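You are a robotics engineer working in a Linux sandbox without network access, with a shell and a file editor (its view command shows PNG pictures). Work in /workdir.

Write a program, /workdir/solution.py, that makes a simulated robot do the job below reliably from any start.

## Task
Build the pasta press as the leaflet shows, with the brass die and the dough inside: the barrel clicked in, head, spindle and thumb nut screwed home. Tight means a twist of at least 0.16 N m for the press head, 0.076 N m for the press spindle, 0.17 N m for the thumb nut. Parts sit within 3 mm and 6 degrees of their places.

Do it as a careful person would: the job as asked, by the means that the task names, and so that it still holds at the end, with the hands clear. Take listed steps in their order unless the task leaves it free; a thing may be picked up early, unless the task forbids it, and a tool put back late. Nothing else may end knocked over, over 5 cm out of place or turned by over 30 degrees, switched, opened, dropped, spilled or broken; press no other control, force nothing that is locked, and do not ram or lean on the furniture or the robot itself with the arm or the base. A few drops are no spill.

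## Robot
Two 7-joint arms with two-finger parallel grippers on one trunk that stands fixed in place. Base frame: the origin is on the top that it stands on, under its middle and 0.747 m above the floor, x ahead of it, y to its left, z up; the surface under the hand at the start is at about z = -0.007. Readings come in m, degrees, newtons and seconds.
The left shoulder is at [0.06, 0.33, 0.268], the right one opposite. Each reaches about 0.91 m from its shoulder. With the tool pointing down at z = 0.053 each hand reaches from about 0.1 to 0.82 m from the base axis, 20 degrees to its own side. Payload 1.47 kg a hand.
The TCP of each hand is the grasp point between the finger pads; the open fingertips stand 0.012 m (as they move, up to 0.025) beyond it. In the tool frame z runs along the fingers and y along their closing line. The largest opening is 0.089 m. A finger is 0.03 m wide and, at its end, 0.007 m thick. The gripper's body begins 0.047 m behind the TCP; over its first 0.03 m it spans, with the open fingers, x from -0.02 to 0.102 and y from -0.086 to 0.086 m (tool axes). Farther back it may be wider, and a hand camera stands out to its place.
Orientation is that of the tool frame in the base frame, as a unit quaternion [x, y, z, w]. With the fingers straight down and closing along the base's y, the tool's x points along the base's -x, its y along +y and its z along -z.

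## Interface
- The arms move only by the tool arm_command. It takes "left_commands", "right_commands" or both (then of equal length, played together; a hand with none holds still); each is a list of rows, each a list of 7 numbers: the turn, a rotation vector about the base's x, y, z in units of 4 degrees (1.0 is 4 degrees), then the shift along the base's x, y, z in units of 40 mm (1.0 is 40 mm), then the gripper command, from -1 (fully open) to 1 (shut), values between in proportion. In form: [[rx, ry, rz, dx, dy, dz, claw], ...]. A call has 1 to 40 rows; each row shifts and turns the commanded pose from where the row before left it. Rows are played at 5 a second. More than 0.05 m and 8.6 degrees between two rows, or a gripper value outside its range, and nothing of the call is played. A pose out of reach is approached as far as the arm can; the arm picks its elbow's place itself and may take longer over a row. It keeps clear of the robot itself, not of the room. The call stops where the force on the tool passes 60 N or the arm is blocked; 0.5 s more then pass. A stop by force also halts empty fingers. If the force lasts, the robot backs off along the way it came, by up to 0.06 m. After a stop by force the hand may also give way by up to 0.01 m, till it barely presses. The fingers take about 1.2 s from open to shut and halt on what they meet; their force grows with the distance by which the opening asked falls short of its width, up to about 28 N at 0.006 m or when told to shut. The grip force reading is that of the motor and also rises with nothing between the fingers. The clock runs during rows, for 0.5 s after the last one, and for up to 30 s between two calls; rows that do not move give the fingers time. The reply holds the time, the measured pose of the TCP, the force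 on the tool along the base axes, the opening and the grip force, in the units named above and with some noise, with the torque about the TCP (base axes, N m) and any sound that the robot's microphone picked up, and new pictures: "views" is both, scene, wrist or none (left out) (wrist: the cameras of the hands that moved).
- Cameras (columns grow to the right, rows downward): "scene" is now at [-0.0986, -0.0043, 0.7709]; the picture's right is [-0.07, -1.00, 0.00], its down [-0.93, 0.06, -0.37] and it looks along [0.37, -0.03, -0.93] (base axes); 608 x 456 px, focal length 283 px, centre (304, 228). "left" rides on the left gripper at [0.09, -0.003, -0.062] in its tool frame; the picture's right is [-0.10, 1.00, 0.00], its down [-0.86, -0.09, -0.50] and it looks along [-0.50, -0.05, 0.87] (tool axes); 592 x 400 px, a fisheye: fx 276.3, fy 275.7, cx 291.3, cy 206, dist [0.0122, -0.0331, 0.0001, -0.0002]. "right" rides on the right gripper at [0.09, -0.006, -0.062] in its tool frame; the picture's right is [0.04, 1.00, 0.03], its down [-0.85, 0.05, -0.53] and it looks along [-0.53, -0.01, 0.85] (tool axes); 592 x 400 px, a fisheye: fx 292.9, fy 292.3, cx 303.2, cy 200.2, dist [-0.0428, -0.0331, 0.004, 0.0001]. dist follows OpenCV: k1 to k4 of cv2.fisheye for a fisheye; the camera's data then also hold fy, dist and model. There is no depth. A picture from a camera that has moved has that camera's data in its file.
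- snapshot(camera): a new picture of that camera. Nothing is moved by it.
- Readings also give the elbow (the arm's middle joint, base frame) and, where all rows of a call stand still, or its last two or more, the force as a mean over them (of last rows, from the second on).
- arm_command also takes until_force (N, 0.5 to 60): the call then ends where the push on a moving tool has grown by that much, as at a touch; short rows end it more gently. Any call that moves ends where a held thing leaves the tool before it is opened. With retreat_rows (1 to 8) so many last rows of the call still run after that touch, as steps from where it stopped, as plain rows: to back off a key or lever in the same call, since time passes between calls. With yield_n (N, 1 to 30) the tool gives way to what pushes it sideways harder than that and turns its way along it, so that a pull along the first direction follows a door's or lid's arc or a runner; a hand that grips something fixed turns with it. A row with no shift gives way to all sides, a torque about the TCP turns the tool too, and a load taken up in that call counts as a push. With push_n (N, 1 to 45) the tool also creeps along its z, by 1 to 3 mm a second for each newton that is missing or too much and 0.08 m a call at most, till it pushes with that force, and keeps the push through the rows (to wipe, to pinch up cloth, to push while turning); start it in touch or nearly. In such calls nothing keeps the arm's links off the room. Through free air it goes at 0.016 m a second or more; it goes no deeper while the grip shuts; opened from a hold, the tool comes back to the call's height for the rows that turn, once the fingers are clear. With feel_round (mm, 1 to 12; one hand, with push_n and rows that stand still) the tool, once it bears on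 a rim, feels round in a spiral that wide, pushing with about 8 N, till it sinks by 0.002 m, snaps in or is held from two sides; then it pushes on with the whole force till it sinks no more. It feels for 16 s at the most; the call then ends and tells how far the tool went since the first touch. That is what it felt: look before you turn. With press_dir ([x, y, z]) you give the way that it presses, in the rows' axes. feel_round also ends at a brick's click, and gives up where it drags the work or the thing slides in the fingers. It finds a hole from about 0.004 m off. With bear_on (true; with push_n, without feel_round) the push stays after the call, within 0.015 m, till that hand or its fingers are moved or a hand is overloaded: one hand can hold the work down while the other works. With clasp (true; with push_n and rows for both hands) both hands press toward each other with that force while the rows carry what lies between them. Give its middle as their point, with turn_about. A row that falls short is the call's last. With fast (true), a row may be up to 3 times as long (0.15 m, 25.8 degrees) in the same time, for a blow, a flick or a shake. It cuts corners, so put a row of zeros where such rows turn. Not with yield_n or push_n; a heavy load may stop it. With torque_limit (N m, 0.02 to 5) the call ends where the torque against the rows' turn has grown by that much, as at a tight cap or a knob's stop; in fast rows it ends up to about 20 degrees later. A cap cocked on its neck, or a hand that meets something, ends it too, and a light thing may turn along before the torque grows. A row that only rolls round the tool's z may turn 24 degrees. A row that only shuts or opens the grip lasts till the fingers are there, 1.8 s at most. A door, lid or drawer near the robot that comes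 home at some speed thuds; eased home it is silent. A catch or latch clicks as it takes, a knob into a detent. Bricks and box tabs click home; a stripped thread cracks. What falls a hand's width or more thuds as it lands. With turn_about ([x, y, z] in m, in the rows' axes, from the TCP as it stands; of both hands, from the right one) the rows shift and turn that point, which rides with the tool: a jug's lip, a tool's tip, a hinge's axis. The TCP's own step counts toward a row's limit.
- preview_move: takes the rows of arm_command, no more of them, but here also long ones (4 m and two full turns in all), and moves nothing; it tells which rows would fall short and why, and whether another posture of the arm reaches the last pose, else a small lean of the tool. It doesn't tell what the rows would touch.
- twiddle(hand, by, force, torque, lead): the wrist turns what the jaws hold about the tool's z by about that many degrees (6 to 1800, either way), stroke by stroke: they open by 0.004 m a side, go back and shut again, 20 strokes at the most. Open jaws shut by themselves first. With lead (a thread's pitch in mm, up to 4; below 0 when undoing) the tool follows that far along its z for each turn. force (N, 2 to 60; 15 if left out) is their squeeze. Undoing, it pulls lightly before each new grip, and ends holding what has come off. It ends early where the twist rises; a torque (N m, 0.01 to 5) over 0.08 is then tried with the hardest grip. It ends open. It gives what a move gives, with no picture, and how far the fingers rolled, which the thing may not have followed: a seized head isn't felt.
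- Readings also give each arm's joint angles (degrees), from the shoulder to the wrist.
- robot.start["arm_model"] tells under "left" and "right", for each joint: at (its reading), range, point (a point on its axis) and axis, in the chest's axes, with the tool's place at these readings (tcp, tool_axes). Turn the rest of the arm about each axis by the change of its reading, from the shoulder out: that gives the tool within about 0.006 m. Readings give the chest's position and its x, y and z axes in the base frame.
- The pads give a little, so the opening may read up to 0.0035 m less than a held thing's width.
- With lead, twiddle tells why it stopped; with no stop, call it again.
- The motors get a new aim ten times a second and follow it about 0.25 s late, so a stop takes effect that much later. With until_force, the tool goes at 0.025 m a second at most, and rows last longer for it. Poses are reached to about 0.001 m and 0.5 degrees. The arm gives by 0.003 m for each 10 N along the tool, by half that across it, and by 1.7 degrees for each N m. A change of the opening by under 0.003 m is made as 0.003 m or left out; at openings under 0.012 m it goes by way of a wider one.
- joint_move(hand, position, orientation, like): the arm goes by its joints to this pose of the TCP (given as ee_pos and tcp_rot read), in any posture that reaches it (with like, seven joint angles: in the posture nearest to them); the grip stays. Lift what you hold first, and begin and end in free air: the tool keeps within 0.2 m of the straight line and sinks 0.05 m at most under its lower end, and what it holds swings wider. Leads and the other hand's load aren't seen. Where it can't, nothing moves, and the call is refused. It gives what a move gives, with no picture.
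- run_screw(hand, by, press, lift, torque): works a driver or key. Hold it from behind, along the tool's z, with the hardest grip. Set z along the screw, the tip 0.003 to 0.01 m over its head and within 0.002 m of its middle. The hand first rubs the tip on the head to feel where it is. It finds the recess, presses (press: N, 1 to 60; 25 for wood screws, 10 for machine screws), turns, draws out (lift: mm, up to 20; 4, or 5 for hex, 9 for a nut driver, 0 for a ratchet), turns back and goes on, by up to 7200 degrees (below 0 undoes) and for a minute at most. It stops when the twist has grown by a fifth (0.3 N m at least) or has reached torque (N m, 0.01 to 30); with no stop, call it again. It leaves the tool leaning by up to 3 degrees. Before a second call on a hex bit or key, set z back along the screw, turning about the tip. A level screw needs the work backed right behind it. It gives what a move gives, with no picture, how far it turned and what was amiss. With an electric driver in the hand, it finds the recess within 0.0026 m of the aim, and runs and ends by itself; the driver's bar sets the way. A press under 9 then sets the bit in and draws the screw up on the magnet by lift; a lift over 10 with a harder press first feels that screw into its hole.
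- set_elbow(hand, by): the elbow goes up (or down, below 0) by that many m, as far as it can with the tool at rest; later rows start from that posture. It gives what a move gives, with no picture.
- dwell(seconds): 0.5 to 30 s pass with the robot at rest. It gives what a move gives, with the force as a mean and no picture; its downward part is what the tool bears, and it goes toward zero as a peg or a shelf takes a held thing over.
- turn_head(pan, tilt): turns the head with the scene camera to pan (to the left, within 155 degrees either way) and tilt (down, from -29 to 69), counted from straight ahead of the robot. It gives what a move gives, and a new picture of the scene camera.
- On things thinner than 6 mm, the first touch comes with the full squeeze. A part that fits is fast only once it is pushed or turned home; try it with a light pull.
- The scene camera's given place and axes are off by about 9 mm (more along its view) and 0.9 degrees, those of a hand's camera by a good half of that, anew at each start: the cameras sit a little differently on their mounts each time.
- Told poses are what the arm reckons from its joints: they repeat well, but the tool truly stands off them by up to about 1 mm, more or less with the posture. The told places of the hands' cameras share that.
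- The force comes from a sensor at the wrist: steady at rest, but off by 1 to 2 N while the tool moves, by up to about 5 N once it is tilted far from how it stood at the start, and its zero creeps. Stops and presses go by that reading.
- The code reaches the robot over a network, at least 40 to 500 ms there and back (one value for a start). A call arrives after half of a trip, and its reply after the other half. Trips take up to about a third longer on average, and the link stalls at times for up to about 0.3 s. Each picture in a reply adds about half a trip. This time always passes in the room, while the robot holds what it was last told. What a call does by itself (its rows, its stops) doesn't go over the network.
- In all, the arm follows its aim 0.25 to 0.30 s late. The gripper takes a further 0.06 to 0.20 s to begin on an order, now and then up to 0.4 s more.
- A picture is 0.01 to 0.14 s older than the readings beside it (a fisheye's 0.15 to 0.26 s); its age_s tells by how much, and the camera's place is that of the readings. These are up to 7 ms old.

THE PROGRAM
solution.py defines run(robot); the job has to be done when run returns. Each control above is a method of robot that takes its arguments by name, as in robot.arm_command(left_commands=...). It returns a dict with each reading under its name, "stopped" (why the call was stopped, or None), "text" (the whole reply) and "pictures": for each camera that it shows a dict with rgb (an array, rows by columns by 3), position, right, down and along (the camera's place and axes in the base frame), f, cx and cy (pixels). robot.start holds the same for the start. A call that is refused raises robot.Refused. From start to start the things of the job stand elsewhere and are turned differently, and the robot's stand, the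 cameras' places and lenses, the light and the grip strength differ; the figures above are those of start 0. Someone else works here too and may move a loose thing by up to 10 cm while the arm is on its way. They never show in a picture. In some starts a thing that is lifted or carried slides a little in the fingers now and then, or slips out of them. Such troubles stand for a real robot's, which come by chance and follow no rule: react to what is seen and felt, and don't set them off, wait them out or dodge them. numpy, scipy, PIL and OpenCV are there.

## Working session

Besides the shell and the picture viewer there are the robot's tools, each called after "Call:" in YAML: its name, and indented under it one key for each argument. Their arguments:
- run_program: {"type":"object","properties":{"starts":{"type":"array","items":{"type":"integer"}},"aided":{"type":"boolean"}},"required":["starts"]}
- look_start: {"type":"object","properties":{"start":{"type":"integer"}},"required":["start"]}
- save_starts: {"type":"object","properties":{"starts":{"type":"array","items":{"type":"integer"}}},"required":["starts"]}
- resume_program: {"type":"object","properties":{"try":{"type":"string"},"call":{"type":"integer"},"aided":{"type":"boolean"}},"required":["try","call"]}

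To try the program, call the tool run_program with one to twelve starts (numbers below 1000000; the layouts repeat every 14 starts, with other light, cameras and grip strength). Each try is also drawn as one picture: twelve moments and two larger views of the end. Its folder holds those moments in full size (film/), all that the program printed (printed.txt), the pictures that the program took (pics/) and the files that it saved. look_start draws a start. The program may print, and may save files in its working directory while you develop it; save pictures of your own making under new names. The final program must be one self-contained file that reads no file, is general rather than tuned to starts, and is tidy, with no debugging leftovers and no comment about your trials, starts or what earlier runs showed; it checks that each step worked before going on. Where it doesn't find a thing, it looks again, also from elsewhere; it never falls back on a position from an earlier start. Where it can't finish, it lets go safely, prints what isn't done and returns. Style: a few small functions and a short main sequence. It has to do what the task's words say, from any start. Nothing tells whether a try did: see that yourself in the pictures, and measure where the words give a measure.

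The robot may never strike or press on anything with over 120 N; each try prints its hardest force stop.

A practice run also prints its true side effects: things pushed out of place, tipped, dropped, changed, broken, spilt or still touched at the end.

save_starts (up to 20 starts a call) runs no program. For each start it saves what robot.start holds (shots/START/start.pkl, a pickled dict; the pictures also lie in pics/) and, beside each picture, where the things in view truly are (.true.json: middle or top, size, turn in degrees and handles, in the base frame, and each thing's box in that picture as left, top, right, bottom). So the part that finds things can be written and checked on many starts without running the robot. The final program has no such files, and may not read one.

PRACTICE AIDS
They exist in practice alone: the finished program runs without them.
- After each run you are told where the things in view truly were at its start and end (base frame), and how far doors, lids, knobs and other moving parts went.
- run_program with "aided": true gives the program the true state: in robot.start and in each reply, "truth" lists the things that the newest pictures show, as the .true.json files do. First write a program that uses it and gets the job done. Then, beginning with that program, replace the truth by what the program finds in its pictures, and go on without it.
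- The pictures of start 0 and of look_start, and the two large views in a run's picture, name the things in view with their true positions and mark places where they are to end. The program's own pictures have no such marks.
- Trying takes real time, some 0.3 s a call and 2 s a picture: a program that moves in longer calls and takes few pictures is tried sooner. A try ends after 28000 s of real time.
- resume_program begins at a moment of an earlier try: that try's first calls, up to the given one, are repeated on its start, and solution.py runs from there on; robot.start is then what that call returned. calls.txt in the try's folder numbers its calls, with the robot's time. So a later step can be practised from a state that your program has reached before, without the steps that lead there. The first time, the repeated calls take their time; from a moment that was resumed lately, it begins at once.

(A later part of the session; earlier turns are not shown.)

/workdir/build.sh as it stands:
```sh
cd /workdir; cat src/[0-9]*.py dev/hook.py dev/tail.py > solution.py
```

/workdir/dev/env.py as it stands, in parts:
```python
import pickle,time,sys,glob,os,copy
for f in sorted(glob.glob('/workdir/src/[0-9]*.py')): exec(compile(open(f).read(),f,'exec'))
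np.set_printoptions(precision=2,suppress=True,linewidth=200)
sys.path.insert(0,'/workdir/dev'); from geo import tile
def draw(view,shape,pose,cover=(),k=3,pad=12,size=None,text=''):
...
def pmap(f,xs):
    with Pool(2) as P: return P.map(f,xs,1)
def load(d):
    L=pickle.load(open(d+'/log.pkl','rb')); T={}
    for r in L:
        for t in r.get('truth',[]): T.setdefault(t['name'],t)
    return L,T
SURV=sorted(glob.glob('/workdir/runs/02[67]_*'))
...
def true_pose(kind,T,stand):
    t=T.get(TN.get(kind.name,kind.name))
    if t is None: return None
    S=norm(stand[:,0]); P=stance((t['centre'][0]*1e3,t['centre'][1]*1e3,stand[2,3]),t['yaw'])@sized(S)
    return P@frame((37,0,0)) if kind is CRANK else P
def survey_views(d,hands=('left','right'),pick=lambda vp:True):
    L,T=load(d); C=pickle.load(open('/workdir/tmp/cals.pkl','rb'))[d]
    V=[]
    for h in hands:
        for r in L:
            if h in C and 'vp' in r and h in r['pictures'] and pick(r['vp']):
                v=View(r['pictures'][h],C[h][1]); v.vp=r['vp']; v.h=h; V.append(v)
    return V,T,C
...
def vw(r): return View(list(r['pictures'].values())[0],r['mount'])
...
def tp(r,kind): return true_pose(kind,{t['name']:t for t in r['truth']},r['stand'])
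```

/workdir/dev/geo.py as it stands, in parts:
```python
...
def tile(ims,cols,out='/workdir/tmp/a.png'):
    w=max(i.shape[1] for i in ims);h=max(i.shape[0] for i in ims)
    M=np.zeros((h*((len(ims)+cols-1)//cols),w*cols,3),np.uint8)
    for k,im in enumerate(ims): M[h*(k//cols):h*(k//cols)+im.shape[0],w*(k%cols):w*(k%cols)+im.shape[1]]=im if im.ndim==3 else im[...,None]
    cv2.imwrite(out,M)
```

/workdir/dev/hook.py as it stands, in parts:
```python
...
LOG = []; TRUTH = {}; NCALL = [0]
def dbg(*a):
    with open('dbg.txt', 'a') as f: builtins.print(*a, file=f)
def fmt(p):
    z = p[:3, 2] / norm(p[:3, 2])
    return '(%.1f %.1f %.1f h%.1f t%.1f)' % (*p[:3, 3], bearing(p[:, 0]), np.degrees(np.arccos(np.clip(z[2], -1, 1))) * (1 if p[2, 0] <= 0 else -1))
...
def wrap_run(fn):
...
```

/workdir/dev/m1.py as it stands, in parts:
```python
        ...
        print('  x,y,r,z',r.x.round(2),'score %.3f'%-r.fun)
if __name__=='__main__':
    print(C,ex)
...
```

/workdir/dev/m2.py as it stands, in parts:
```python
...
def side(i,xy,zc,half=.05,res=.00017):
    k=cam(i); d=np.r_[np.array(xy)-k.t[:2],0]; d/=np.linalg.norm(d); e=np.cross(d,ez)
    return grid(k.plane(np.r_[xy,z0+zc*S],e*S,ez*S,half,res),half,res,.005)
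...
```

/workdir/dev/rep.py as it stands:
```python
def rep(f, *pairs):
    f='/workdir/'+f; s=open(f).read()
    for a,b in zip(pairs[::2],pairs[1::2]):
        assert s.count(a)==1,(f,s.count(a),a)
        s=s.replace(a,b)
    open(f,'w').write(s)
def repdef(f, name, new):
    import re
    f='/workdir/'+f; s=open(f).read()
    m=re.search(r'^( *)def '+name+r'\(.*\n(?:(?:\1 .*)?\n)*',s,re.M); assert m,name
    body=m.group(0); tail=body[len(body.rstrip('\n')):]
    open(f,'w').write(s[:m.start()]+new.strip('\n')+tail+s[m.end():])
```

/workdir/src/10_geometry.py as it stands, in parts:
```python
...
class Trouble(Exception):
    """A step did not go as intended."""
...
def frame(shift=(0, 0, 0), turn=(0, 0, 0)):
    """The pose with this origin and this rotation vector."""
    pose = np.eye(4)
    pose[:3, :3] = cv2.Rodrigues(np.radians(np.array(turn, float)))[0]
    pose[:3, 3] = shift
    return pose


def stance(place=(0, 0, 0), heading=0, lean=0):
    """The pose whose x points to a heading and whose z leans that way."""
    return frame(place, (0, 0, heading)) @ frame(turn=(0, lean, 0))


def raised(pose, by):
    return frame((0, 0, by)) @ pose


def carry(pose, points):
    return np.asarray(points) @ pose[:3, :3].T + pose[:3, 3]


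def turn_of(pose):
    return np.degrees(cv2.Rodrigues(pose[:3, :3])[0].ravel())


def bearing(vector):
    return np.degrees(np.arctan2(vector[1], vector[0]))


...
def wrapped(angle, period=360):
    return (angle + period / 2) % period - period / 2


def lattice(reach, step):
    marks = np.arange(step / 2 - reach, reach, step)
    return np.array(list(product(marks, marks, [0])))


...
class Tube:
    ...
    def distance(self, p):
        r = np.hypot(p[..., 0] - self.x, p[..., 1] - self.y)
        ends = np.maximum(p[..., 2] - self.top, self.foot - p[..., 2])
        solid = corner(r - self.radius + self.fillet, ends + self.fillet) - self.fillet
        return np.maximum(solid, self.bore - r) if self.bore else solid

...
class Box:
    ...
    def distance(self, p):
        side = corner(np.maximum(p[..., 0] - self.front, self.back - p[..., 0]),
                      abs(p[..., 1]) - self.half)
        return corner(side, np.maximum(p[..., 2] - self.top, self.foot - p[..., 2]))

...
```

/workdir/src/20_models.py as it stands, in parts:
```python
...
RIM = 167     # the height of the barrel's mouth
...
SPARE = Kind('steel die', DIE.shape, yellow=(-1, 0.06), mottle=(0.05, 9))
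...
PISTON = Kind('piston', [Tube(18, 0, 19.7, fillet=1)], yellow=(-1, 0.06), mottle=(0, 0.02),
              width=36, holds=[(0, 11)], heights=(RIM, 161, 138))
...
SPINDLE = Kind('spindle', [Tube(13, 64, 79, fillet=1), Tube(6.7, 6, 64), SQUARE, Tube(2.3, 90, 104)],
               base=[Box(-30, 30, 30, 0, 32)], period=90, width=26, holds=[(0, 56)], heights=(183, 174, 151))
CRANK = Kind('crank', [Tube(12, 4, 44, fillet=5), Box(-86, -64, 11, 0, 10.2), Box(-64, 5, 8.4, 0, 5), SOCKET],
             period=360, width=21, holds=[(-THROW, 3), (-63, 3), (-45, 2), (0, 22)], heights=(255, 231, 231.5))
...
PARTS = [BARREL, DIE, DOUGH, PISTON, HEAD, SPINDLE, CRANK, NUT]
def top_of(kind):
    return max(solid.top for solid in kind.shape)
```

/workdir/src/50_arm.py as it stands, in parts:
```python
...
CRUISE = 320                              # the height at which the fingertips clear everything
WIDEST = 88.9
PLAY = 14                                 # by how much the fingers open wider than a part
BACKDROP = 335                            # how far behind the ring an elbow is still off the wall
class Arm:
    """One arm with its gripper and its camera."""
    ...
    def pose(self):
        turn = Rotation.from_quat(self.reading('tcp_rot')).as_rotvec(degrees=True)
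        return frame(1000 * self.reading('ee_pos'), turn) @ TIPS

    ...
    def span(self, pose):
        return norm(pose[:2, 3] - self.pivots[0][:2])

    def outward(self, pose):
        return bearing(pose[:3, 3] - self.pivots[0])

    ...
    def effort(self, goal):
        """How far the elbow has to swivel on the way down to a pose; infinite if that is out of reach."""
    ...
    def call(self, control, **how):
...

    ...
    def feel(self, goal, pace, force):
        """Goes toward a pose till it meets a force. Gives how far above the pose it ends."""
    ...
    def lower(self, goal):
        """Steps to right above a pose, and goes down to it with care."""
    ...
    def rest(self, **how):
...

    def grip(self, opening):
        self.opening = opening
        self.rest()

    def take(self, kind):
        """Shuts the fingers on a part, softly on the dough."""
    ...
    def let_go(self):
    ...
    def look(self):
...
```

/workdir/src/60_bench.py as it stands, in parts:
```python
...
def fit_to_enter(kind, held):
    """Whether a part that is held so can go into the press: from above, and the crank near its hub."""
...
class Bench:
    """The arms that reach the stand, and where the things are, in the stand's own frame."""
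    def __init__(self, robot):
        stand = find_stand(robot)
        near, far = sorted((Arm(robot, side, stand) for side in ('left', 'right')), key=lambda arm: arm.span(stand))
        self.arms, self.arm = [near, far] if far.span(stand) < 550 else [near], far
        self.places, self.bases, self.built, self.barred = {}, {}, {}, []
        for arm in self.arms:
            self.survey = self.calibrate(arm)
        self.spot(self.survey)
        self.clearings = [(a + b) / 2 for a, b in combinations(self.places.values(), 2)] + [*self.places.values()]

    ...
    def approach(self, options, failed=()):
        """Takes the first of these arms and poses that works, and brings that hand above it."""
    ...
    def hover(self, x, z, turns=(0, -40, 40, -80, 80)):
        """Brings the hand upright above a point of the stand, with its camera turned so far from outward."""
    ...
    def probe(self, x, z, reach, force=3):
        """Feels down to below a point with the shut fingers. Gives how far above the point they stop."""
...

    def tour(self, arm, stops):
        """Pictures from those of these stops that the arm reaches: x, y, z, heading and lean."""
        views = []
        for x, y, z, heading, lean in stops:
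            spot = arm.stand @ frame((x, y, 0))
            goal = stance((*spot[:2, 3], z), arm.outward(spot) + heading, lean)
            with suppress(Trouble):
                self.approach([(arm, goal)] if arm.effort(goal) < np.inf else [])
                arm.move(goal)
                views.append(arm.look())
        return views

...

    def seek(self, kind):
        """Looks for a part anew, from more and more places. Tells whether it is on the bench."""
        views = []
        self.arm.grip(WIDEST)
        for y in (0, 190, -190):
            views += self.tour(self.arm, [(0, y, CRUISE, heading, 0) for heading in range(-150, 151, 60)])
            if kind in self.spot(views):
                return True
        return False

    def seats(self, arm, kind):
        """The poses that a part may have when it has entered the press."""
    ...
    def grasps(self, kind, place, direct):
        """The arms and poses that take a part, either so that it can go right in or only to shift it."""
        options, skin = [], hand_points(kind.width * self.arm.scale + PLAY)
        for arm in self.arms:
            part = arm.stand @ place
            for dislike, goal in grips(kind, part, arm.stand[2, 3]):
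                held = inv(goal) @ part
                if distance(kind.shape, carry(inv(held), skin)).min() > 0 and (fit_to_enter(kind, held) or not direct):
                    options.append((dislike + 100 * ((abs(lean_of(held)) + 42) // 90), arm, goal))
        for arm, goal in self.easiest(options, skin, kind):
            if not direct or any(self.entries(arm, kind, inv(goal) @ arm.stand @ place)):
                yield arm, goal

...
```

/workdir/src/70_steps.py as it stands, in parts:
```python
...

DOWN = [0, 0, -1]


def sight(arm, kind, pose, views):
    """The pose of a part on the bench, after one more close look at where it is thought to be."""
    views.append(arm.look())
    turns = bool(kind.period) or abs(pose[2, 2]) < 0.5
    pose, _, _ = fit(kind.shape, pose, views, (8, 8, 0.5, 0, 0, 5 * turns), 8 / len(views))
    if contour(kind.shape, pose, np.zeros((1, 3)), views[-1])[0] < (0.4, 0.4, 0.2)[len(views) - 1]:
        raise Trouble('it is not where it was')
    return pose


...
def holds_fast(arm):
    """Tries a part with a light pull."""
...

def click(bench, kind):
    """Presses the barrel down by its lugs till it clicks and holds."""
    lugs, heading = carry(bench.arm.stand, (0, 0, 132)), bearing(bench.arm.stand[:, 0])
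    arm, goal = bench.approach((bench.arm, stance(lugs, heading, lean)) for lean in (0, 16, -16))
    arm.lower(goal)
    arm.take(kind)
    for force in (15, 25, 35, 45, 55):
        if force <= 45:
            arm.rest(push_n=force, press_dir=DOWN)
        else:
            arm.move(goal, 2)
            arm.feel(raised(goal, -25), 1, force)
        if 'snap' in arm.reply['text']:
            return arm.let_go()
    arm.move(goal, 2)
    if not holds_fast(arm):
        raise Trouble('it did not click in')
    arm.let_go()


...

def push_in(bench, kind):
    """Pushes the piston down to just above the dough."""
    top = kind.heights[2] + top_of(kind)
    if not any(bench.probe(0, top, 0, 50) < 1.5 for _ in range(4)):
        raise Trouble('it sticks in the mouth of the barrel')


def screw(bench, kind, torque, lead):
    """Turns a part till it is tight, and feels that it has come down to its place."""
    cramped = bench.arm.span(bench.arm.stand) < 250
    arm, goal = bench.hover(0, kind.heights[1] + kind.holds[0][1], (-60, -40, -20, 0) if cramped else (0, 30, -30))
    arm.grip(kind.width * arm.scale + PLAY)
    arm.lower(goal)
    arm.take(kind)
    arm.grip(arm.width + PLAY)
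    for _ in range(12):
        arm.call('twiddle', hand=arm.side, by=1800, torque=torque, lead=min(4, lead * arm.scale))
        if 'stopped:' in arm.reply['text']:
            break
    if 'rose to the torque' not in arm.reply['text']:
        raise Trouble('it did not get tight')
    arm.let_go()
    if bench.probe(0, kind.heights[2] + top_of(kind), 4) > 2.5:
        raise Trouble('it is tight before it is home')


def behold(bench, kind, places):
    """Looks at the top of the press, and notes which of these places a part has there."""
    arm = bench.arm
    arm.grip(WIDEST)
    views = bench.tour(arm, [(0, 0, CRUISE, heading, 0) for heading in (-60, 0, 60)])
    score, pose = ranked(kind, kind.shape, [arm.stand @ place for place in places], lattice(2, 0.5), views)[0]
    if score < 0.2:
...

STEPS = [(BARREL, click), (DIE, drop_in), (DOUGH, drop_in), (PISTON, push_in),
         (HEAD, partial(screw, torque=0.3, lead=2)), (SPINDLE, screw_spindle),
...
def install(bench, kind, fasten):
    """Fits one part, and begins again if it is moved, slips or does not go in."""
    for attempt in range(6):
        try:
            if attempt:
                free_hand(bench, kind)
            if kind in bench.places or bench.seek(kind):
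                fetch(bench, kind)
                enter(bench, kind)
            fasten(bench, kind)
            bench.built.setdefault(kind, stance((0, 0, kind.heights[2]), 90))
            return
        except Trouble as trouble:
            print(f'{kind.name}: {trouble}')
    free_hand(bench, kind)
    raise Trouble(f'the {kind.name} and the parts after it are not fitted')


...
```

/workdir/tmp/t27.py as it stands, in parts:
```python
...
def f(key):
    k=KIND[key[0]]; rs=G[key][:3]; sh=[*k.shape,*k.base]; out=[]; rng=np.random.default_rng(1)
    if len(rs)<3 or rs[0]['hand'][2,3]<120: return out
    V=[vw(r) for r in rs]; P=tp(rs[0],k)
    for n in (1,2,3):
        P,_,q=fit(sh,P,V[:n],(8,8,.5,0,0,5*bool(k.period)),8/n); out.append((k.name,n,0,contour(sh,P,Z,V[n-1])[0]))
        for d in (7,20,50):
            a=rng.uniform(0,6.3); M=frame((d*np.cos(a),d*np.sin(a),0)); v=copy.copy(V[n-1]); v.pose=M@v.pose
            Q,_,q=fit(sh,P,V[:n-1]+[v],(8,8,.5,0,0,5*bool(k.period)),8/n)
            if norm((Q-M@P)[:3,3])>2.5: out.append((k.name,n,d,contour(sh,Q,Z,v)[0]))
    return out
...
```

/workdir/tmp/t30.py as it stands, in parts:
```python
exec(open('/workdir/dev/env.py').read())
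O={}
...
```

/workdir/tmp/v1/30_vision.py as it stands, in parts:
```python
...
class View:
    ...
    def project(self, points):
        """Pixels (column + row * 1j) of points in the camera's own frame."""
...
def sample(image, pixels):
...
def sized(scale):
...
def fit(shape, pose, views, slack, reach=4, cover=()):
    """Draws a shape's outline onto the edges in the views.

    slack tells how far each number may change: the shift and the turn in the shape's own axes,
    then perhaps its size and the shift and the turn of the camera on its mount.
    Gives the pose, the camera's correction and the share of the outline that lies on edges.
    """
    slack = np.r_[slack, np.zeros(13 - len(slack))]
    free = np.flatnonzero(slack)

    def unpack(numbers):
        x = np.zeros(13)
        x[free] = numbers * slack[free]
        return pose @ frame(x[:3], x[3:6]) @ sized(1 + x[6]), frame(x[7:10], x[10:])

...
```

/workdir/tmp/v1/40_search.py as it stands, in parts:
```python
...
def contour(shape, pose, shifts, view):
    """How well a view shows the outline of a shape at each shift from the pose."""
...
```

```bash
cd /workdir && python3 - <<'E'
import sys; sys.path.insert(0,'/workdir/dev')
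from rep import *
rep('src/30_vision.py',"        return pose @ frame(x[:3], x[3:6]) @ sized(1 + x[6]), frame(x[7:10], x[10:])",
"        moved = frame(pose[:3, 3] + x[:3], x[3:6]) @ frame(-pose[:3, 3]) @ pose\n        return moved @ sized(1 + x[6]), frame(x[7:10], x[10:])",
"the shift and the turn in the shape's own axes,","the shape's shift and its turn about its origin,")
f='src/70_steps.py'
repdef(f,'click','''
def click(bench, kind):
    """Presses the barrel down by its lugs till it clicks; if no click is heard, tries whether it holds."""
    lugs, heading = carry(bench.arm.stand, (0, 0, 132)), bearing(bench.arm.stand[:, 0])
    arm, goal = bench.approach((bench.arm, stance(lugs, heading, lean)) for lean in (0, 16, -16))
    arm.grip(kind.width * arm.scale + PLAY)
    for again in (False, True, True):
        arm.lower(goal)
        arm.take(kind)
        fast = again and holds_fast(arm) or any(arm.press(force) for force in (15, 25, 35, 45, 57))
        arm.let_go()
        if fast:
            return bench.peer()
    raise Trouble('it did not click in')
''')
repdef(f,'drop_in','''
def drop_in(bench, kind, depth=4):
    """Pushes a part so far down the barrel, if it has not fallen by itself, and looks that it is in there."""
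    arm = bench.arm
    goal = raised(arm.pose, -gap) if (gap := bench.probe(0, RIM - depth, 0)) > 1 else None
    if goal is not None and not any(arm.feel(goal, 1, 40) < 1 for _ in range(4)):
        raise Trouble('it sticks in the mouth of the barrel')
    if bench.peer() < 0.05:
        raise Trouble('it is not seen in the barrel')
''')
s=open('/workdir/'+f).read()
a=s.index('def push_in'); b=s.index('def screw(')
open('/workdir/'+f,'w').write(s[:a]+s[b:])
repdef(f,'drop_in','''
def drop_in(bench, kind, depth=0):
    """Pushes a part so far under the barrel's rim, if it has not fallen by itself, and looks that it is in there."""
    gap = bench.probe(0, RIM - depth, 0)
    goal = raised(bench.arm.pose, -gap)
    if gap > 2 and not any(bench.arm.feel(goal, 1, 40) < 2 for _ in range(4)):
        raise Trouble('it sticks in the mouth of the barrel')
    if bench.peer() < 0.05:
        raise Trouble('it is not seen in the barrel')
''')
repdef(f,'screw','''
def screw(bench, kind, torque, lead):
    """Turns a part till it is tight and feels that it is home; if it binds too high, undoes it and tries again."""
    arm, proud, tight = bench.arm, kind.heights[1] - kind.heights[2], False
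    turns = (-60, -40, -20, 0) if arm.span(arm.stand) < 250 else (0, 30, -30)
    lead = min(4, lead * arm.scale)
    for _ in range(3):
        _, goal = bench.hover(0, kind.heights[2] + proud + kind.holds[0][1], turns)
        arm.grip(kind.width * arm.scale + PLAY)
        arm.lower(goal)
        arm.take(kind)
        arm.grip(arm.width + PLAY)
        if tight:
            arm.call('twiddle', hand=arm.side, by=-400, lead=-lead)
        for _ in range(12):
            arm.call('twiddle', hand=arm.side, by=1800, torque=torque, lead=lead)
            if 'stopped:' in arm.reply['text']:
                break
        tight = 'rose to the torque' in arm.reply['text']
        arm.let_go()
        proud = bench.probe(0, kind.heights[2] + top_of(kind), 4) / arm.scale
        if tight and abs(proud) < 2.5:
            return
    raise Trouble('it did not screw home')
''')
rep(f,"(PISTON, push_in)","(PISTON, partial(drop_in, depth=10))")
rep('src/50_arm.py','''    def grip(self, opening):''','''    def press(self, force):
        """Bears down with a force. Tells whether something snapped in."""
        self.rest(push_n=min(force, 45), press_dir=DOWN)
        if force > 45 and 'snap' not in self.reply['text']:
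            self.feel(raised(self.pose, -8), 0.5, force - 45)
        return 'snap' in self.reply['text']

    def grip(self, opening):''',"WIDEST = 88.9\n","DOWN = [0, 0, -1]\nWIDEST = 88.9\n")
rep(f,"DOWN = [0, 0, -1]\n\n\n","")
rep('src/60_bench.py','''    def tour(self''','''    def peer(self):
        """Looks into the barrel. Gives by how much the yellow in there has changed since the last look."""
        arm, _ = self.hover(0, RIM)
        view, before = arm.look(), self.yellow
        mouth = carry(inv(view.pose) @ arm.stand, lattice(11, 2) + (0, 0, RIM))
        _, green, blue = np.median(sample(view.rgb, view.project(mouth))[0], axis=0) + 10
        self.yellow = (green - blue) / (green + blue)
        return abs(self.yellow - before)

    def tour(self''',"self.places, self.bases, self.built, self.barred = {}, {}, {}, []","self.places, self.bases, self.built, self.barred, self.yellow = {}, {}, {}, [], 0")
E
cat > dev/tail.py <<'E'
TN={'barrel':'press barrel','dough':'pasta dough','piston':'press piston','head':'press head','spindle':'press spindle','crank':'press crank'}
def tru(kind):
    t = {x['name']: x for x in LOG[-1].get('truth', [])}.get(TN.get(kind.name, kind.name))
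    return t and 'TRUE %d %d z%d..%d yaw %d tilt %d' % (*np.round(np.array(t['centre'][:2]) * 1e3), *np.round(np.array(t['foot_top_z']) * 1e3), t['yaw'], t['tilt'])
def _wrap(name, after=None, before=None, owner=None):
    fn = getattr(owner, name) if owner else globals()[name]
    def g(*a, **k):
        if before: before(*a, **k)
        try: r = fn(*a, **k)
        except Trouble as e:
            if not getattr(e, 'told', 0): dbg('   TROUBLE in', name, e, 'call', NCALL[0], CUR and tru(CUR[-1])); e.told = 1
            raise
        if after: after(r, *a, **k)
        return r
    setattr(owner, name, g) if owner else globals().__setitem__(name, g)
CUR = []; OLD = [None]
def print(*a):
    builtins.print(*a); dbg('PRINT', *a, 'call', NCALL[0])
def _reg(r, arm, kind):
    LOG[-1].update(kind=kind.name, held=OLD[0]); d = arm.held @ inv(OLD[0])
    dbg('   held', kind.name, fmt(arm.pose @ arm.held), tru(kind), *(['SLID', (arm.held - OLD[0])[:3, 3], turn_of(d), 'call', NCALL[0]] if arm.held is not OLD[0] else []))
_wrap('install', before=lambda b, k, *a: (CUR.append(k), dbg('STEP', k.name, 'call', NCALL[0])), after=lambda r, b, k, *a: dbg('DONE', k.name, fmt(b.arm.stand @ b.built[k]), tru(k)))
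_wrap('look', owner=Arm, after=lambda r, arm: LOG[-1].update(hand=arm.pose, mount=arm.mount, stand=arm.stand, cur=CUR[-1].name if CUR else None))
_wrap('sight', before=lambda arm, k, p, v: OLD.__setitem__(0, p), after=lambda r, arm, k, p, v: (LOG[-1].update(guess=p, seen=r), dbg('   sight', k.name, fmt(r), tru(k), 'like %.2f' % contour(k.shape, r, np.zeros((1, 3)), v[-1])[0])))
_wrap('regard', before=lambda arm, k: OLD.__setitem__(0, arm.held), after=_reg)
_wrap('calibrate', owner=Bench, after=lambda r, b, arm: dbg('CAL', arm.side, fmt(arm.stand), 'S %.3f' % arm.scale))
_wrap('spot', owner=Bench, after=lambda r, b, v: dbg('SPOT', *['%s %d %d;' % (k.name, *(b.arm.stand @ p)[:2, 3]) for k, p in r.items()]))
_wrap('probe', owner=Bench, after=lambda r, b, *a: dbg('PROBE', CUR and CUR[-1].name, '%.1f' % r))
_wrap('peer', owner=Bench, after=lambda r, b: dbg('PEER', CUR[-1].name, '%.2f' % b.yellow))
_wrap('holds_fast', after=lambda r, arm: dbg('PULL', CUR[-1].name, r))
_wrap('ranked', after=lambda r, k, *a: 'behold' in [x.name for x in traceback.extract_stack()] and dbg('BEHOLD', k.name, '%.2f' % r[0][0]))
for _n in ('fetch', 'enter', 'free_hand'): _wrap(_n)
run = wrap_run(run)
E
cat > dev/sm.sh <<'E'
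# usage: sm.sh RUN  -> one block a start
for d in /workdir/runs/$1_*; do echo "== ${d##*_start} L$((${d##*_start}%14)) $(grep -c ^DONE $d/dbg.txt) done, $(tail -1 $d/dbg.txt) | probe $(grep ^PROBE $d/dbg.txt | grep -v '\[\]' | awk '{printf "%s ",$NF}')| peer $(grep ^PEER $d/dbg.txt | awk '{printf "%s ",$NF}')| $(grep ^BEHOLD $d/dbg.txt | awk '{printf "%s ",$NF}')| rubs $(grep -c 'enter/rest' $d/dbg.txt)"; grep -E "PRINT|CRASH|SLID|thud|crack|pop|leant|${2:-zzzz}" $d/dbg.txt | sed 's/ q [-0-9 ]*/ /' | cut -c1-${W:-170}; done
E
cat > tmp/t13.py <<'E'
exec(open('/workdir/dev/env.py').read())
class R: pass
def mk(d):
    L,T=load(d); C=pickle.load(open('/workdir/tmp/cals.pkl','rb'))[d]
    r=R(); r.start=L[0]; b=Bench.__new__(Bench); b.arms=[Arm(r,h,C[h][0]) for h in C]; st=b.arms[0].stand; b.arm=b.arms[0]
    b.places={k:inv(st)@true_pose(k,T,st) for k in PARTS+[SPARE]}; b.built={}; b.bases={SPINDLE:b.places[SPINDLE]}
    b.clearings=[(a + c) / 2 for a, c in combinations(b.places.values(), 2)] + [*b.places.values()]
    return b
def desc(arm,g): return '%s%3d %4d %3d e%2d'%(arm.side[0],arm.span(g),wrapped(bearing(g[:,0])-arm.outward(g)),round(-np.degrees(np.arcsin(g[2,0]))),arm.effort(g))
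def one(d):
    b=mk(d); row=[]; t=time.time(); st=b.arm.stand
    for k in PARTS:
        pl=b.places.pop(k); o=next(b.grasps(k,pl,True),None)
        if o is None: row.append('      NONE       ')
        else:
            arm,g=o
            row.append(desc(*o)+(' x%d'%(inv(arm.stand@pl)@g)[0,3] if k is CRANK else ''))
        b.built[k]=raised(inv(st)@b.seats(b.arms[0],k)[-1],k.heights[2]-k.heights[1])
    return '%2d '%(int(d.split('start')[1])%14)+'|'.join(row)+' %ds'%(time.time()-t)
if __name__=='__main__':
    for t in pmap(one,SURV[1:]): print(t)
E
OMP_NUM_THREADS=1 python3 tmp/t13.py
```

```text
 6       NONE       |      NONE       |      NONE       |      NONE       |      NONE       |      NONE       |      NONE       |      NONE        0s
 9       NONE       |      NONE       |      NONE       |      NONE       |      NONE       |      NONE       |      NONE       |      NONE        1s
 2       NONE       |      NONE       |      NONE       |      NONE       |      NONE       |      NONE       |      NONE       |      NONE        1s
 3       NONE       |      NONE       |      NONE       |      NONE       |      NONE       |      NONE       |      NONE       |      NONE        1s
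 4       NONE       |      NONE       |      NONE       |      NONE       |      NONE       |      NONE       |      NONE       |      NONE        1s
 7       NONE       |      NONE       |      NONE       |      NONE       |      NONE       |      NONE       |      NONE       |      NONE        1s
11       NONE       |      NONE       |      NONE       |      NONE       |      NONE       |      NONE       |      NONE       |      NONE        1s
12       NONE       |      NONE       |      NONE       |      NONE       |      NONE       |      NONE       |      NONE       |      NONE        0s
13       NONE       |      NONE       |      NONE       |      NONE       |      NONE       |      NONE       |      NONE       |      NONE        0s
 0       NONE       |      NONE       |      NONE       |      NONE       |      NONE       |      NONE       |      NONE       |      NONE        1s
 8       NONE       |      NONE       |      NONE       |      NONE       |      NONE       |      NONE       |      NONE       |      NONE        1s
 1       NONE       |      NONE       |      NONE       |      NONE       |      NONE       |      NONE       |      NONE       |      NONE        0s
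 5       NONE       |      NONE       |      NONE       |      NONE       |      NONE       |      NONE       |      NONE       |      NONE        0s
10       NONE       |      NONE       |      NONE       |      NONE       |      NONE       |      NONE       |      NONE       |      NONE        0s
```

```bash
cd /workdir && python3 - <<'E'
import sys; sys.path.insert(0,'/workdir/dev')
from rep import *
rep('src/60_bench.py',"""                if distance(kind.shape, carry(inv(held), skin)).min() > 0 and (fit_to_enter(kind, held) or not direct):
""","""                room = distance(kind.shape, carry(inv(held), skin[skin[:, 2] > 68])).min()
                if room > 0 and (fit_to_enter(kind, held) or not direct):
""")
E
OMP_NUM_THREADS=1 python3 tmp/t13.py; sed -i 's/sh=\[\*k.shape,\*k.base\]/sh=k.shape/' tmp/t27.py; OMP_NUM_THREADS=1 python3 tmp/t27.py
```

```text
 6 r145   20  16 e 3|r204   39   8 e 3|r249    9   0 e 0|r232   11   0 e 0|r160  -58  24 e12|r236   -9   0 e 0|r204   18   8 e 1 x-76|r319   -3   0 e 0 12s
 9 l304  104   0 e 0|l132   24  24 e 5|l277    9   0 e 0|l226   44   0 e 0|r259  -90   0 e 0|r257   -4   0 e 0|r189   15   8 e 1 x-73|r118  -18  24 e 4 22s
 2 l314  110   0 e 0|l125    3  24 e 0|l278  -20   0 e 0|l188   -3   8 e 0|r180  -31  16 e 5|r260    1   0 e 0|l435   -7   0 e 0 x-74|r 88   12  32 e 3 23s
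 3 l285  109   0 e 0|l115   29  24 e 6|l325  -26   0 e 0|l166  -13  16 e 2|r179   67  16 e11|r270    0   0 e 0|r150   10  16 e 1 x-59|r173   45  16 e 7 30s
 4 l321   58   0 e 0|l313  131   0 e 0|l342 -118   0 e 0|l157    0  16 e 0|r189  -34   8 e 3|r239    9   0 e 0|r140 -151 -24 e 6 x-69|r194  -11   8 e 1 23s
 7 l309  128   0 e 0|l133   11  24 e 2|l284  -23   0 e 0|l172    2  16 e 0|r184  -25   8 e 2|r267    5   0 e 0|l440   20   0 e 0 x-45|r176   -6  16 e 1 27s
11 l395   94   0 e 0|l121  -14  24 e 3|l272  113   0 e 0|l215  -36   8 e 3|l344  -68  16 e 4|r222   -7   0 e 0|l427    0   0 e 0 x-75|r305  139   0 e 0 22s
12 l453  -25   0 e 0|l397  -54   0 e 0|l261 -136   0 e21|l289 -108   0 e26|l518  -47   0 e 0|l510    1   0 e 0|l548   12   0 e 0 x-75|l449   18   0 e 0 14s
13 r186   37   8 e 2|r282   27   0 e 0|r266   17   0 e 0|r170   -5  16 e 0|r216   42   8 e 4|r257    2   0 e 0|r110    4  24 e 1 x-80|r293  -24   0 e 0 13s
 0 r426  -11   0 e 0|l142    1  16 e 0|l297  -30   0 e 0|l301   -6   0 e 0|r203 -137  -8 e 4|r272    3   0 e 0|l489    0   0 e 0 x-74|r126   -6  24 e 1 23s
 8 l286   15   0 e 0|l142  -11  16 e 1|l393  -22   0 e 0|l123   14  24 e 3|r169  -39  16 e 6|r307   -1   0 e 0|r220 -160   0 e 0 x-45|r178  130 -16 e 8 28s
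 1 l344    0   0 e32|l419   57   0 e 0|l236  -47   0 e33|l380   22   0 e32|l582   14   0 e14|l555    3   0 e12|l619   20   0 e14 x-75|l480  -12   0 e 9 25s
 5 l324   26   0 e25|l454  -57   0 e 0|l166  -21  16 e36|l282  -23   0 e44|l552   61   0 e13|l548    4   0 e12|l561   87   0 e 0 x-75|l635    7   0 e12 28s
10 l365 -121   0 e41|l497  -40   0 e 0|l295  -35   0 e46|l406   50   8 e 1|l567  -29   0 e29|l579    2   0 e13|l669   42  -8 e27 x-73|l634   56   0 e12 31s
barrel     | n1 true 0.62-0.66 false 0.00 0.42 0.24 | n2 true 0.57-0.61 false 0.16 0.08 0.19 | n3 true 0.29-0.57 false 0.21 0.02 0.05
brass die  | n1 true 0.80-0.90 false 0.00 0.24 0.12 | n2 true 0.59-0.80 false 0.23 0.13 0.08 | n3 true 0.61-0.77 false 0.29 0.13 0.17
dough      | n1 true 0.89-0.95 false 0.00 0.12 0.22 | n2 true 0.81-0.89 false 0.30 0.15 0.05 | n3 true 0.68-0.77 false 0.34 0.18 0.09
piston     | n1 true 0.95-0.96 false 0.00 0.00 0.22 | n2 true 0.83-0.88 false 0.35 0.10 0.04 | n3 true 0.67-0.81 false 0.31 0.12 0.10
head       | n1 true 0.66-0.70 false 0.00 0.44 0.06 | n2 true 0.71-0.72 false 0.32 0.10 0.00 | n3 true 0.69-0.78 false 0.30 0.09 0.04
spindle    | n1 true 0.41-0.46 false 0.00 0.32 0.08 | n2 true 0.36-0.41 false 0.07 0.00 0.06 | n3 true 0.34-0.43 false 0.08 0.07 0.03
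crank      | n1 true 0.71-0.79 false 0.00 0.24 0.13 | n2 true 0.64-0.79 false 0.09 0.15 0.00 | n3 true 0.48-0.69 false 0.30 0.09 0.01
thumb nut  | n1 true 0.84-0.84 false 0.00 0.09 0.00 | n2 true 0.75-0.75 false 0.08 0.00 0.02 | n3 true 0.76-0.76 false 0.11 0.00 0.01
```

```bash
cd /workdir && cat > tmp/t30.py <<'E'
exec(open('/workdir/dev/env.py').read())
R=[r for r in pickle.load(open('tmp/sights.pkl','rb')) if r['cur']=='spindle']
ims=[]
for i in range(0,len(R),3):
    rs=R[i:i+3]; V=[vw(r) for r in rs]
    for sh in (SPINDLE.shape+list(SPINDLE.base),SPINDLE.shape):
        P=frame((3,-2,0))@tp(rs[0],SPINDLE)
        for n in (1,2,3):
            P,_,q=fit(sh,P,V[:n],(8,8,.5,0,0,5),8/n)
            if len(sh)==4 and i<6: ims.append(draw(V[n-1],sh,P,size=330))
        print(P[:3,3],bearing(P[:,0]),end=' | ')
    print()
tile(ims,3)
E
OMP_NUM_THREADS=1 python3 tmp/t30.py; grep -n "def tile" -A8 dev/geo.py
```

```text
[ 270.7513 -178.878    -8.0485] -83.43549292498861 | [ 270.2334 -179.3192   -8.5163] -82.85012469025469 | 
[ 262.402  -205.4851   -9.7328] -119.73505463471467 | [ 261.86   -205.8754  -10.1825] -118.5284712915593 | 
[ 290.8922 -195.8706   -2.1849] -83.44178039024165 | [ 290.3071 -196.2718   -2.931 ] -82.85341639470587 | 
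[ 184.8984 -146.2937   -3.9309] -62.037043415880284 | [ 184.3326 -146.9318   -4.3899] -62.30834911604583 | 
[599.3256 457.307   -9.32  ] 16.833276954652806 | [598.721  457.1743  -9.8397] 18.15476142870183 | 
35:def tile(ims,cols,out='/workdir/tmp/a.png'):
36-    w=max(i.shape[1] for i in ims);h=max(i.shape[0] for i in ims)
37-    M=np.zeros((h*((len(ims)+cols-1)//cols),w*cols,3),np.uint8)
38-    for k,im in enumerate(ims): M[h*(k//cols):h*(k//cols)+im.shape[0],w*(k%cols):w*(k%cols)+im.shape[1]]=im if im.ndim==3 else im[...,None]
39-    cv2.imwrite(out,M)
```

View /workdir/tmp/a.png

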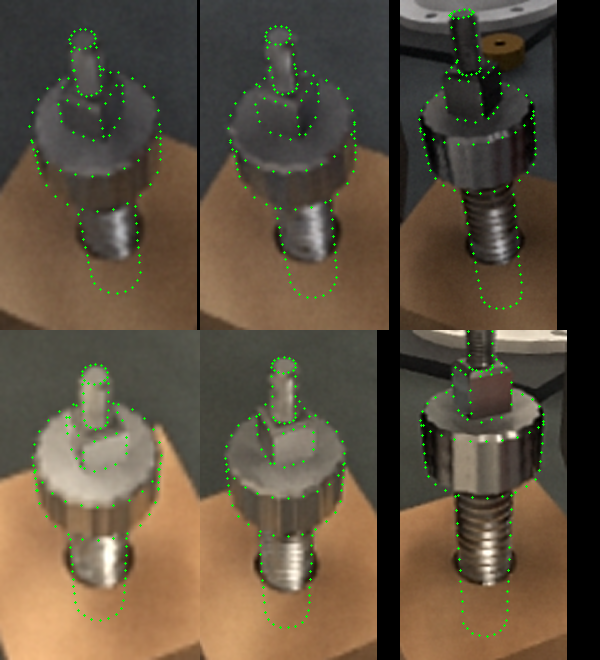

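```bash
cd /workdir && python3 - <<'E'
import sys; sys.path.insert(0,'/workdir/dev')
from rep import *
f='src/70_steps.py'
repdef(f,'sight','''
def sight(bench, kind, pose, views):
    """The pose of a part on the bench, after one more close look at where it is thought to be."""
    views.append(bench.arm.look())
    shape = [*kind.shape, *kind.base] if bench.in_base(kind, pose) else kind.shape
    turns = bool(kind.period) or abs(pose[2, 2]) < 0.5
    pose, _, _ = fit(shape, pose, views, (8, 8, 0.5, 0, 0, 5 * turns), 8 / len(views))
    if contour(shape, pose, np.zeros((1, 3)), views[-1])[0] < (0.35, 0.35, 0.15)[len(views) - 1]:
        raise Trouble('it is not where it was')
    return pose
''')
s=open('/workdir/'+f).read().replace('sight(arm, kind','sight(bench, kind'); open('/workdir/'+f,'w').write(s)
rep(f,"        except Trouble as trouble:","        except (Trouble, bench.arm.robot.Refused) as trouble:")
rep('src/60_bench.py','''    def seek(self''','''    def in_base(self, kind, pose):
        return kind in self.bases and norm((inv(self.arm.stand) @ pose - self.bases[kind])[:3, 3]) < 15

    def seek(self''')
E
sh build.sh; python3 -c "import solution"
```

```text
(no output)
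```

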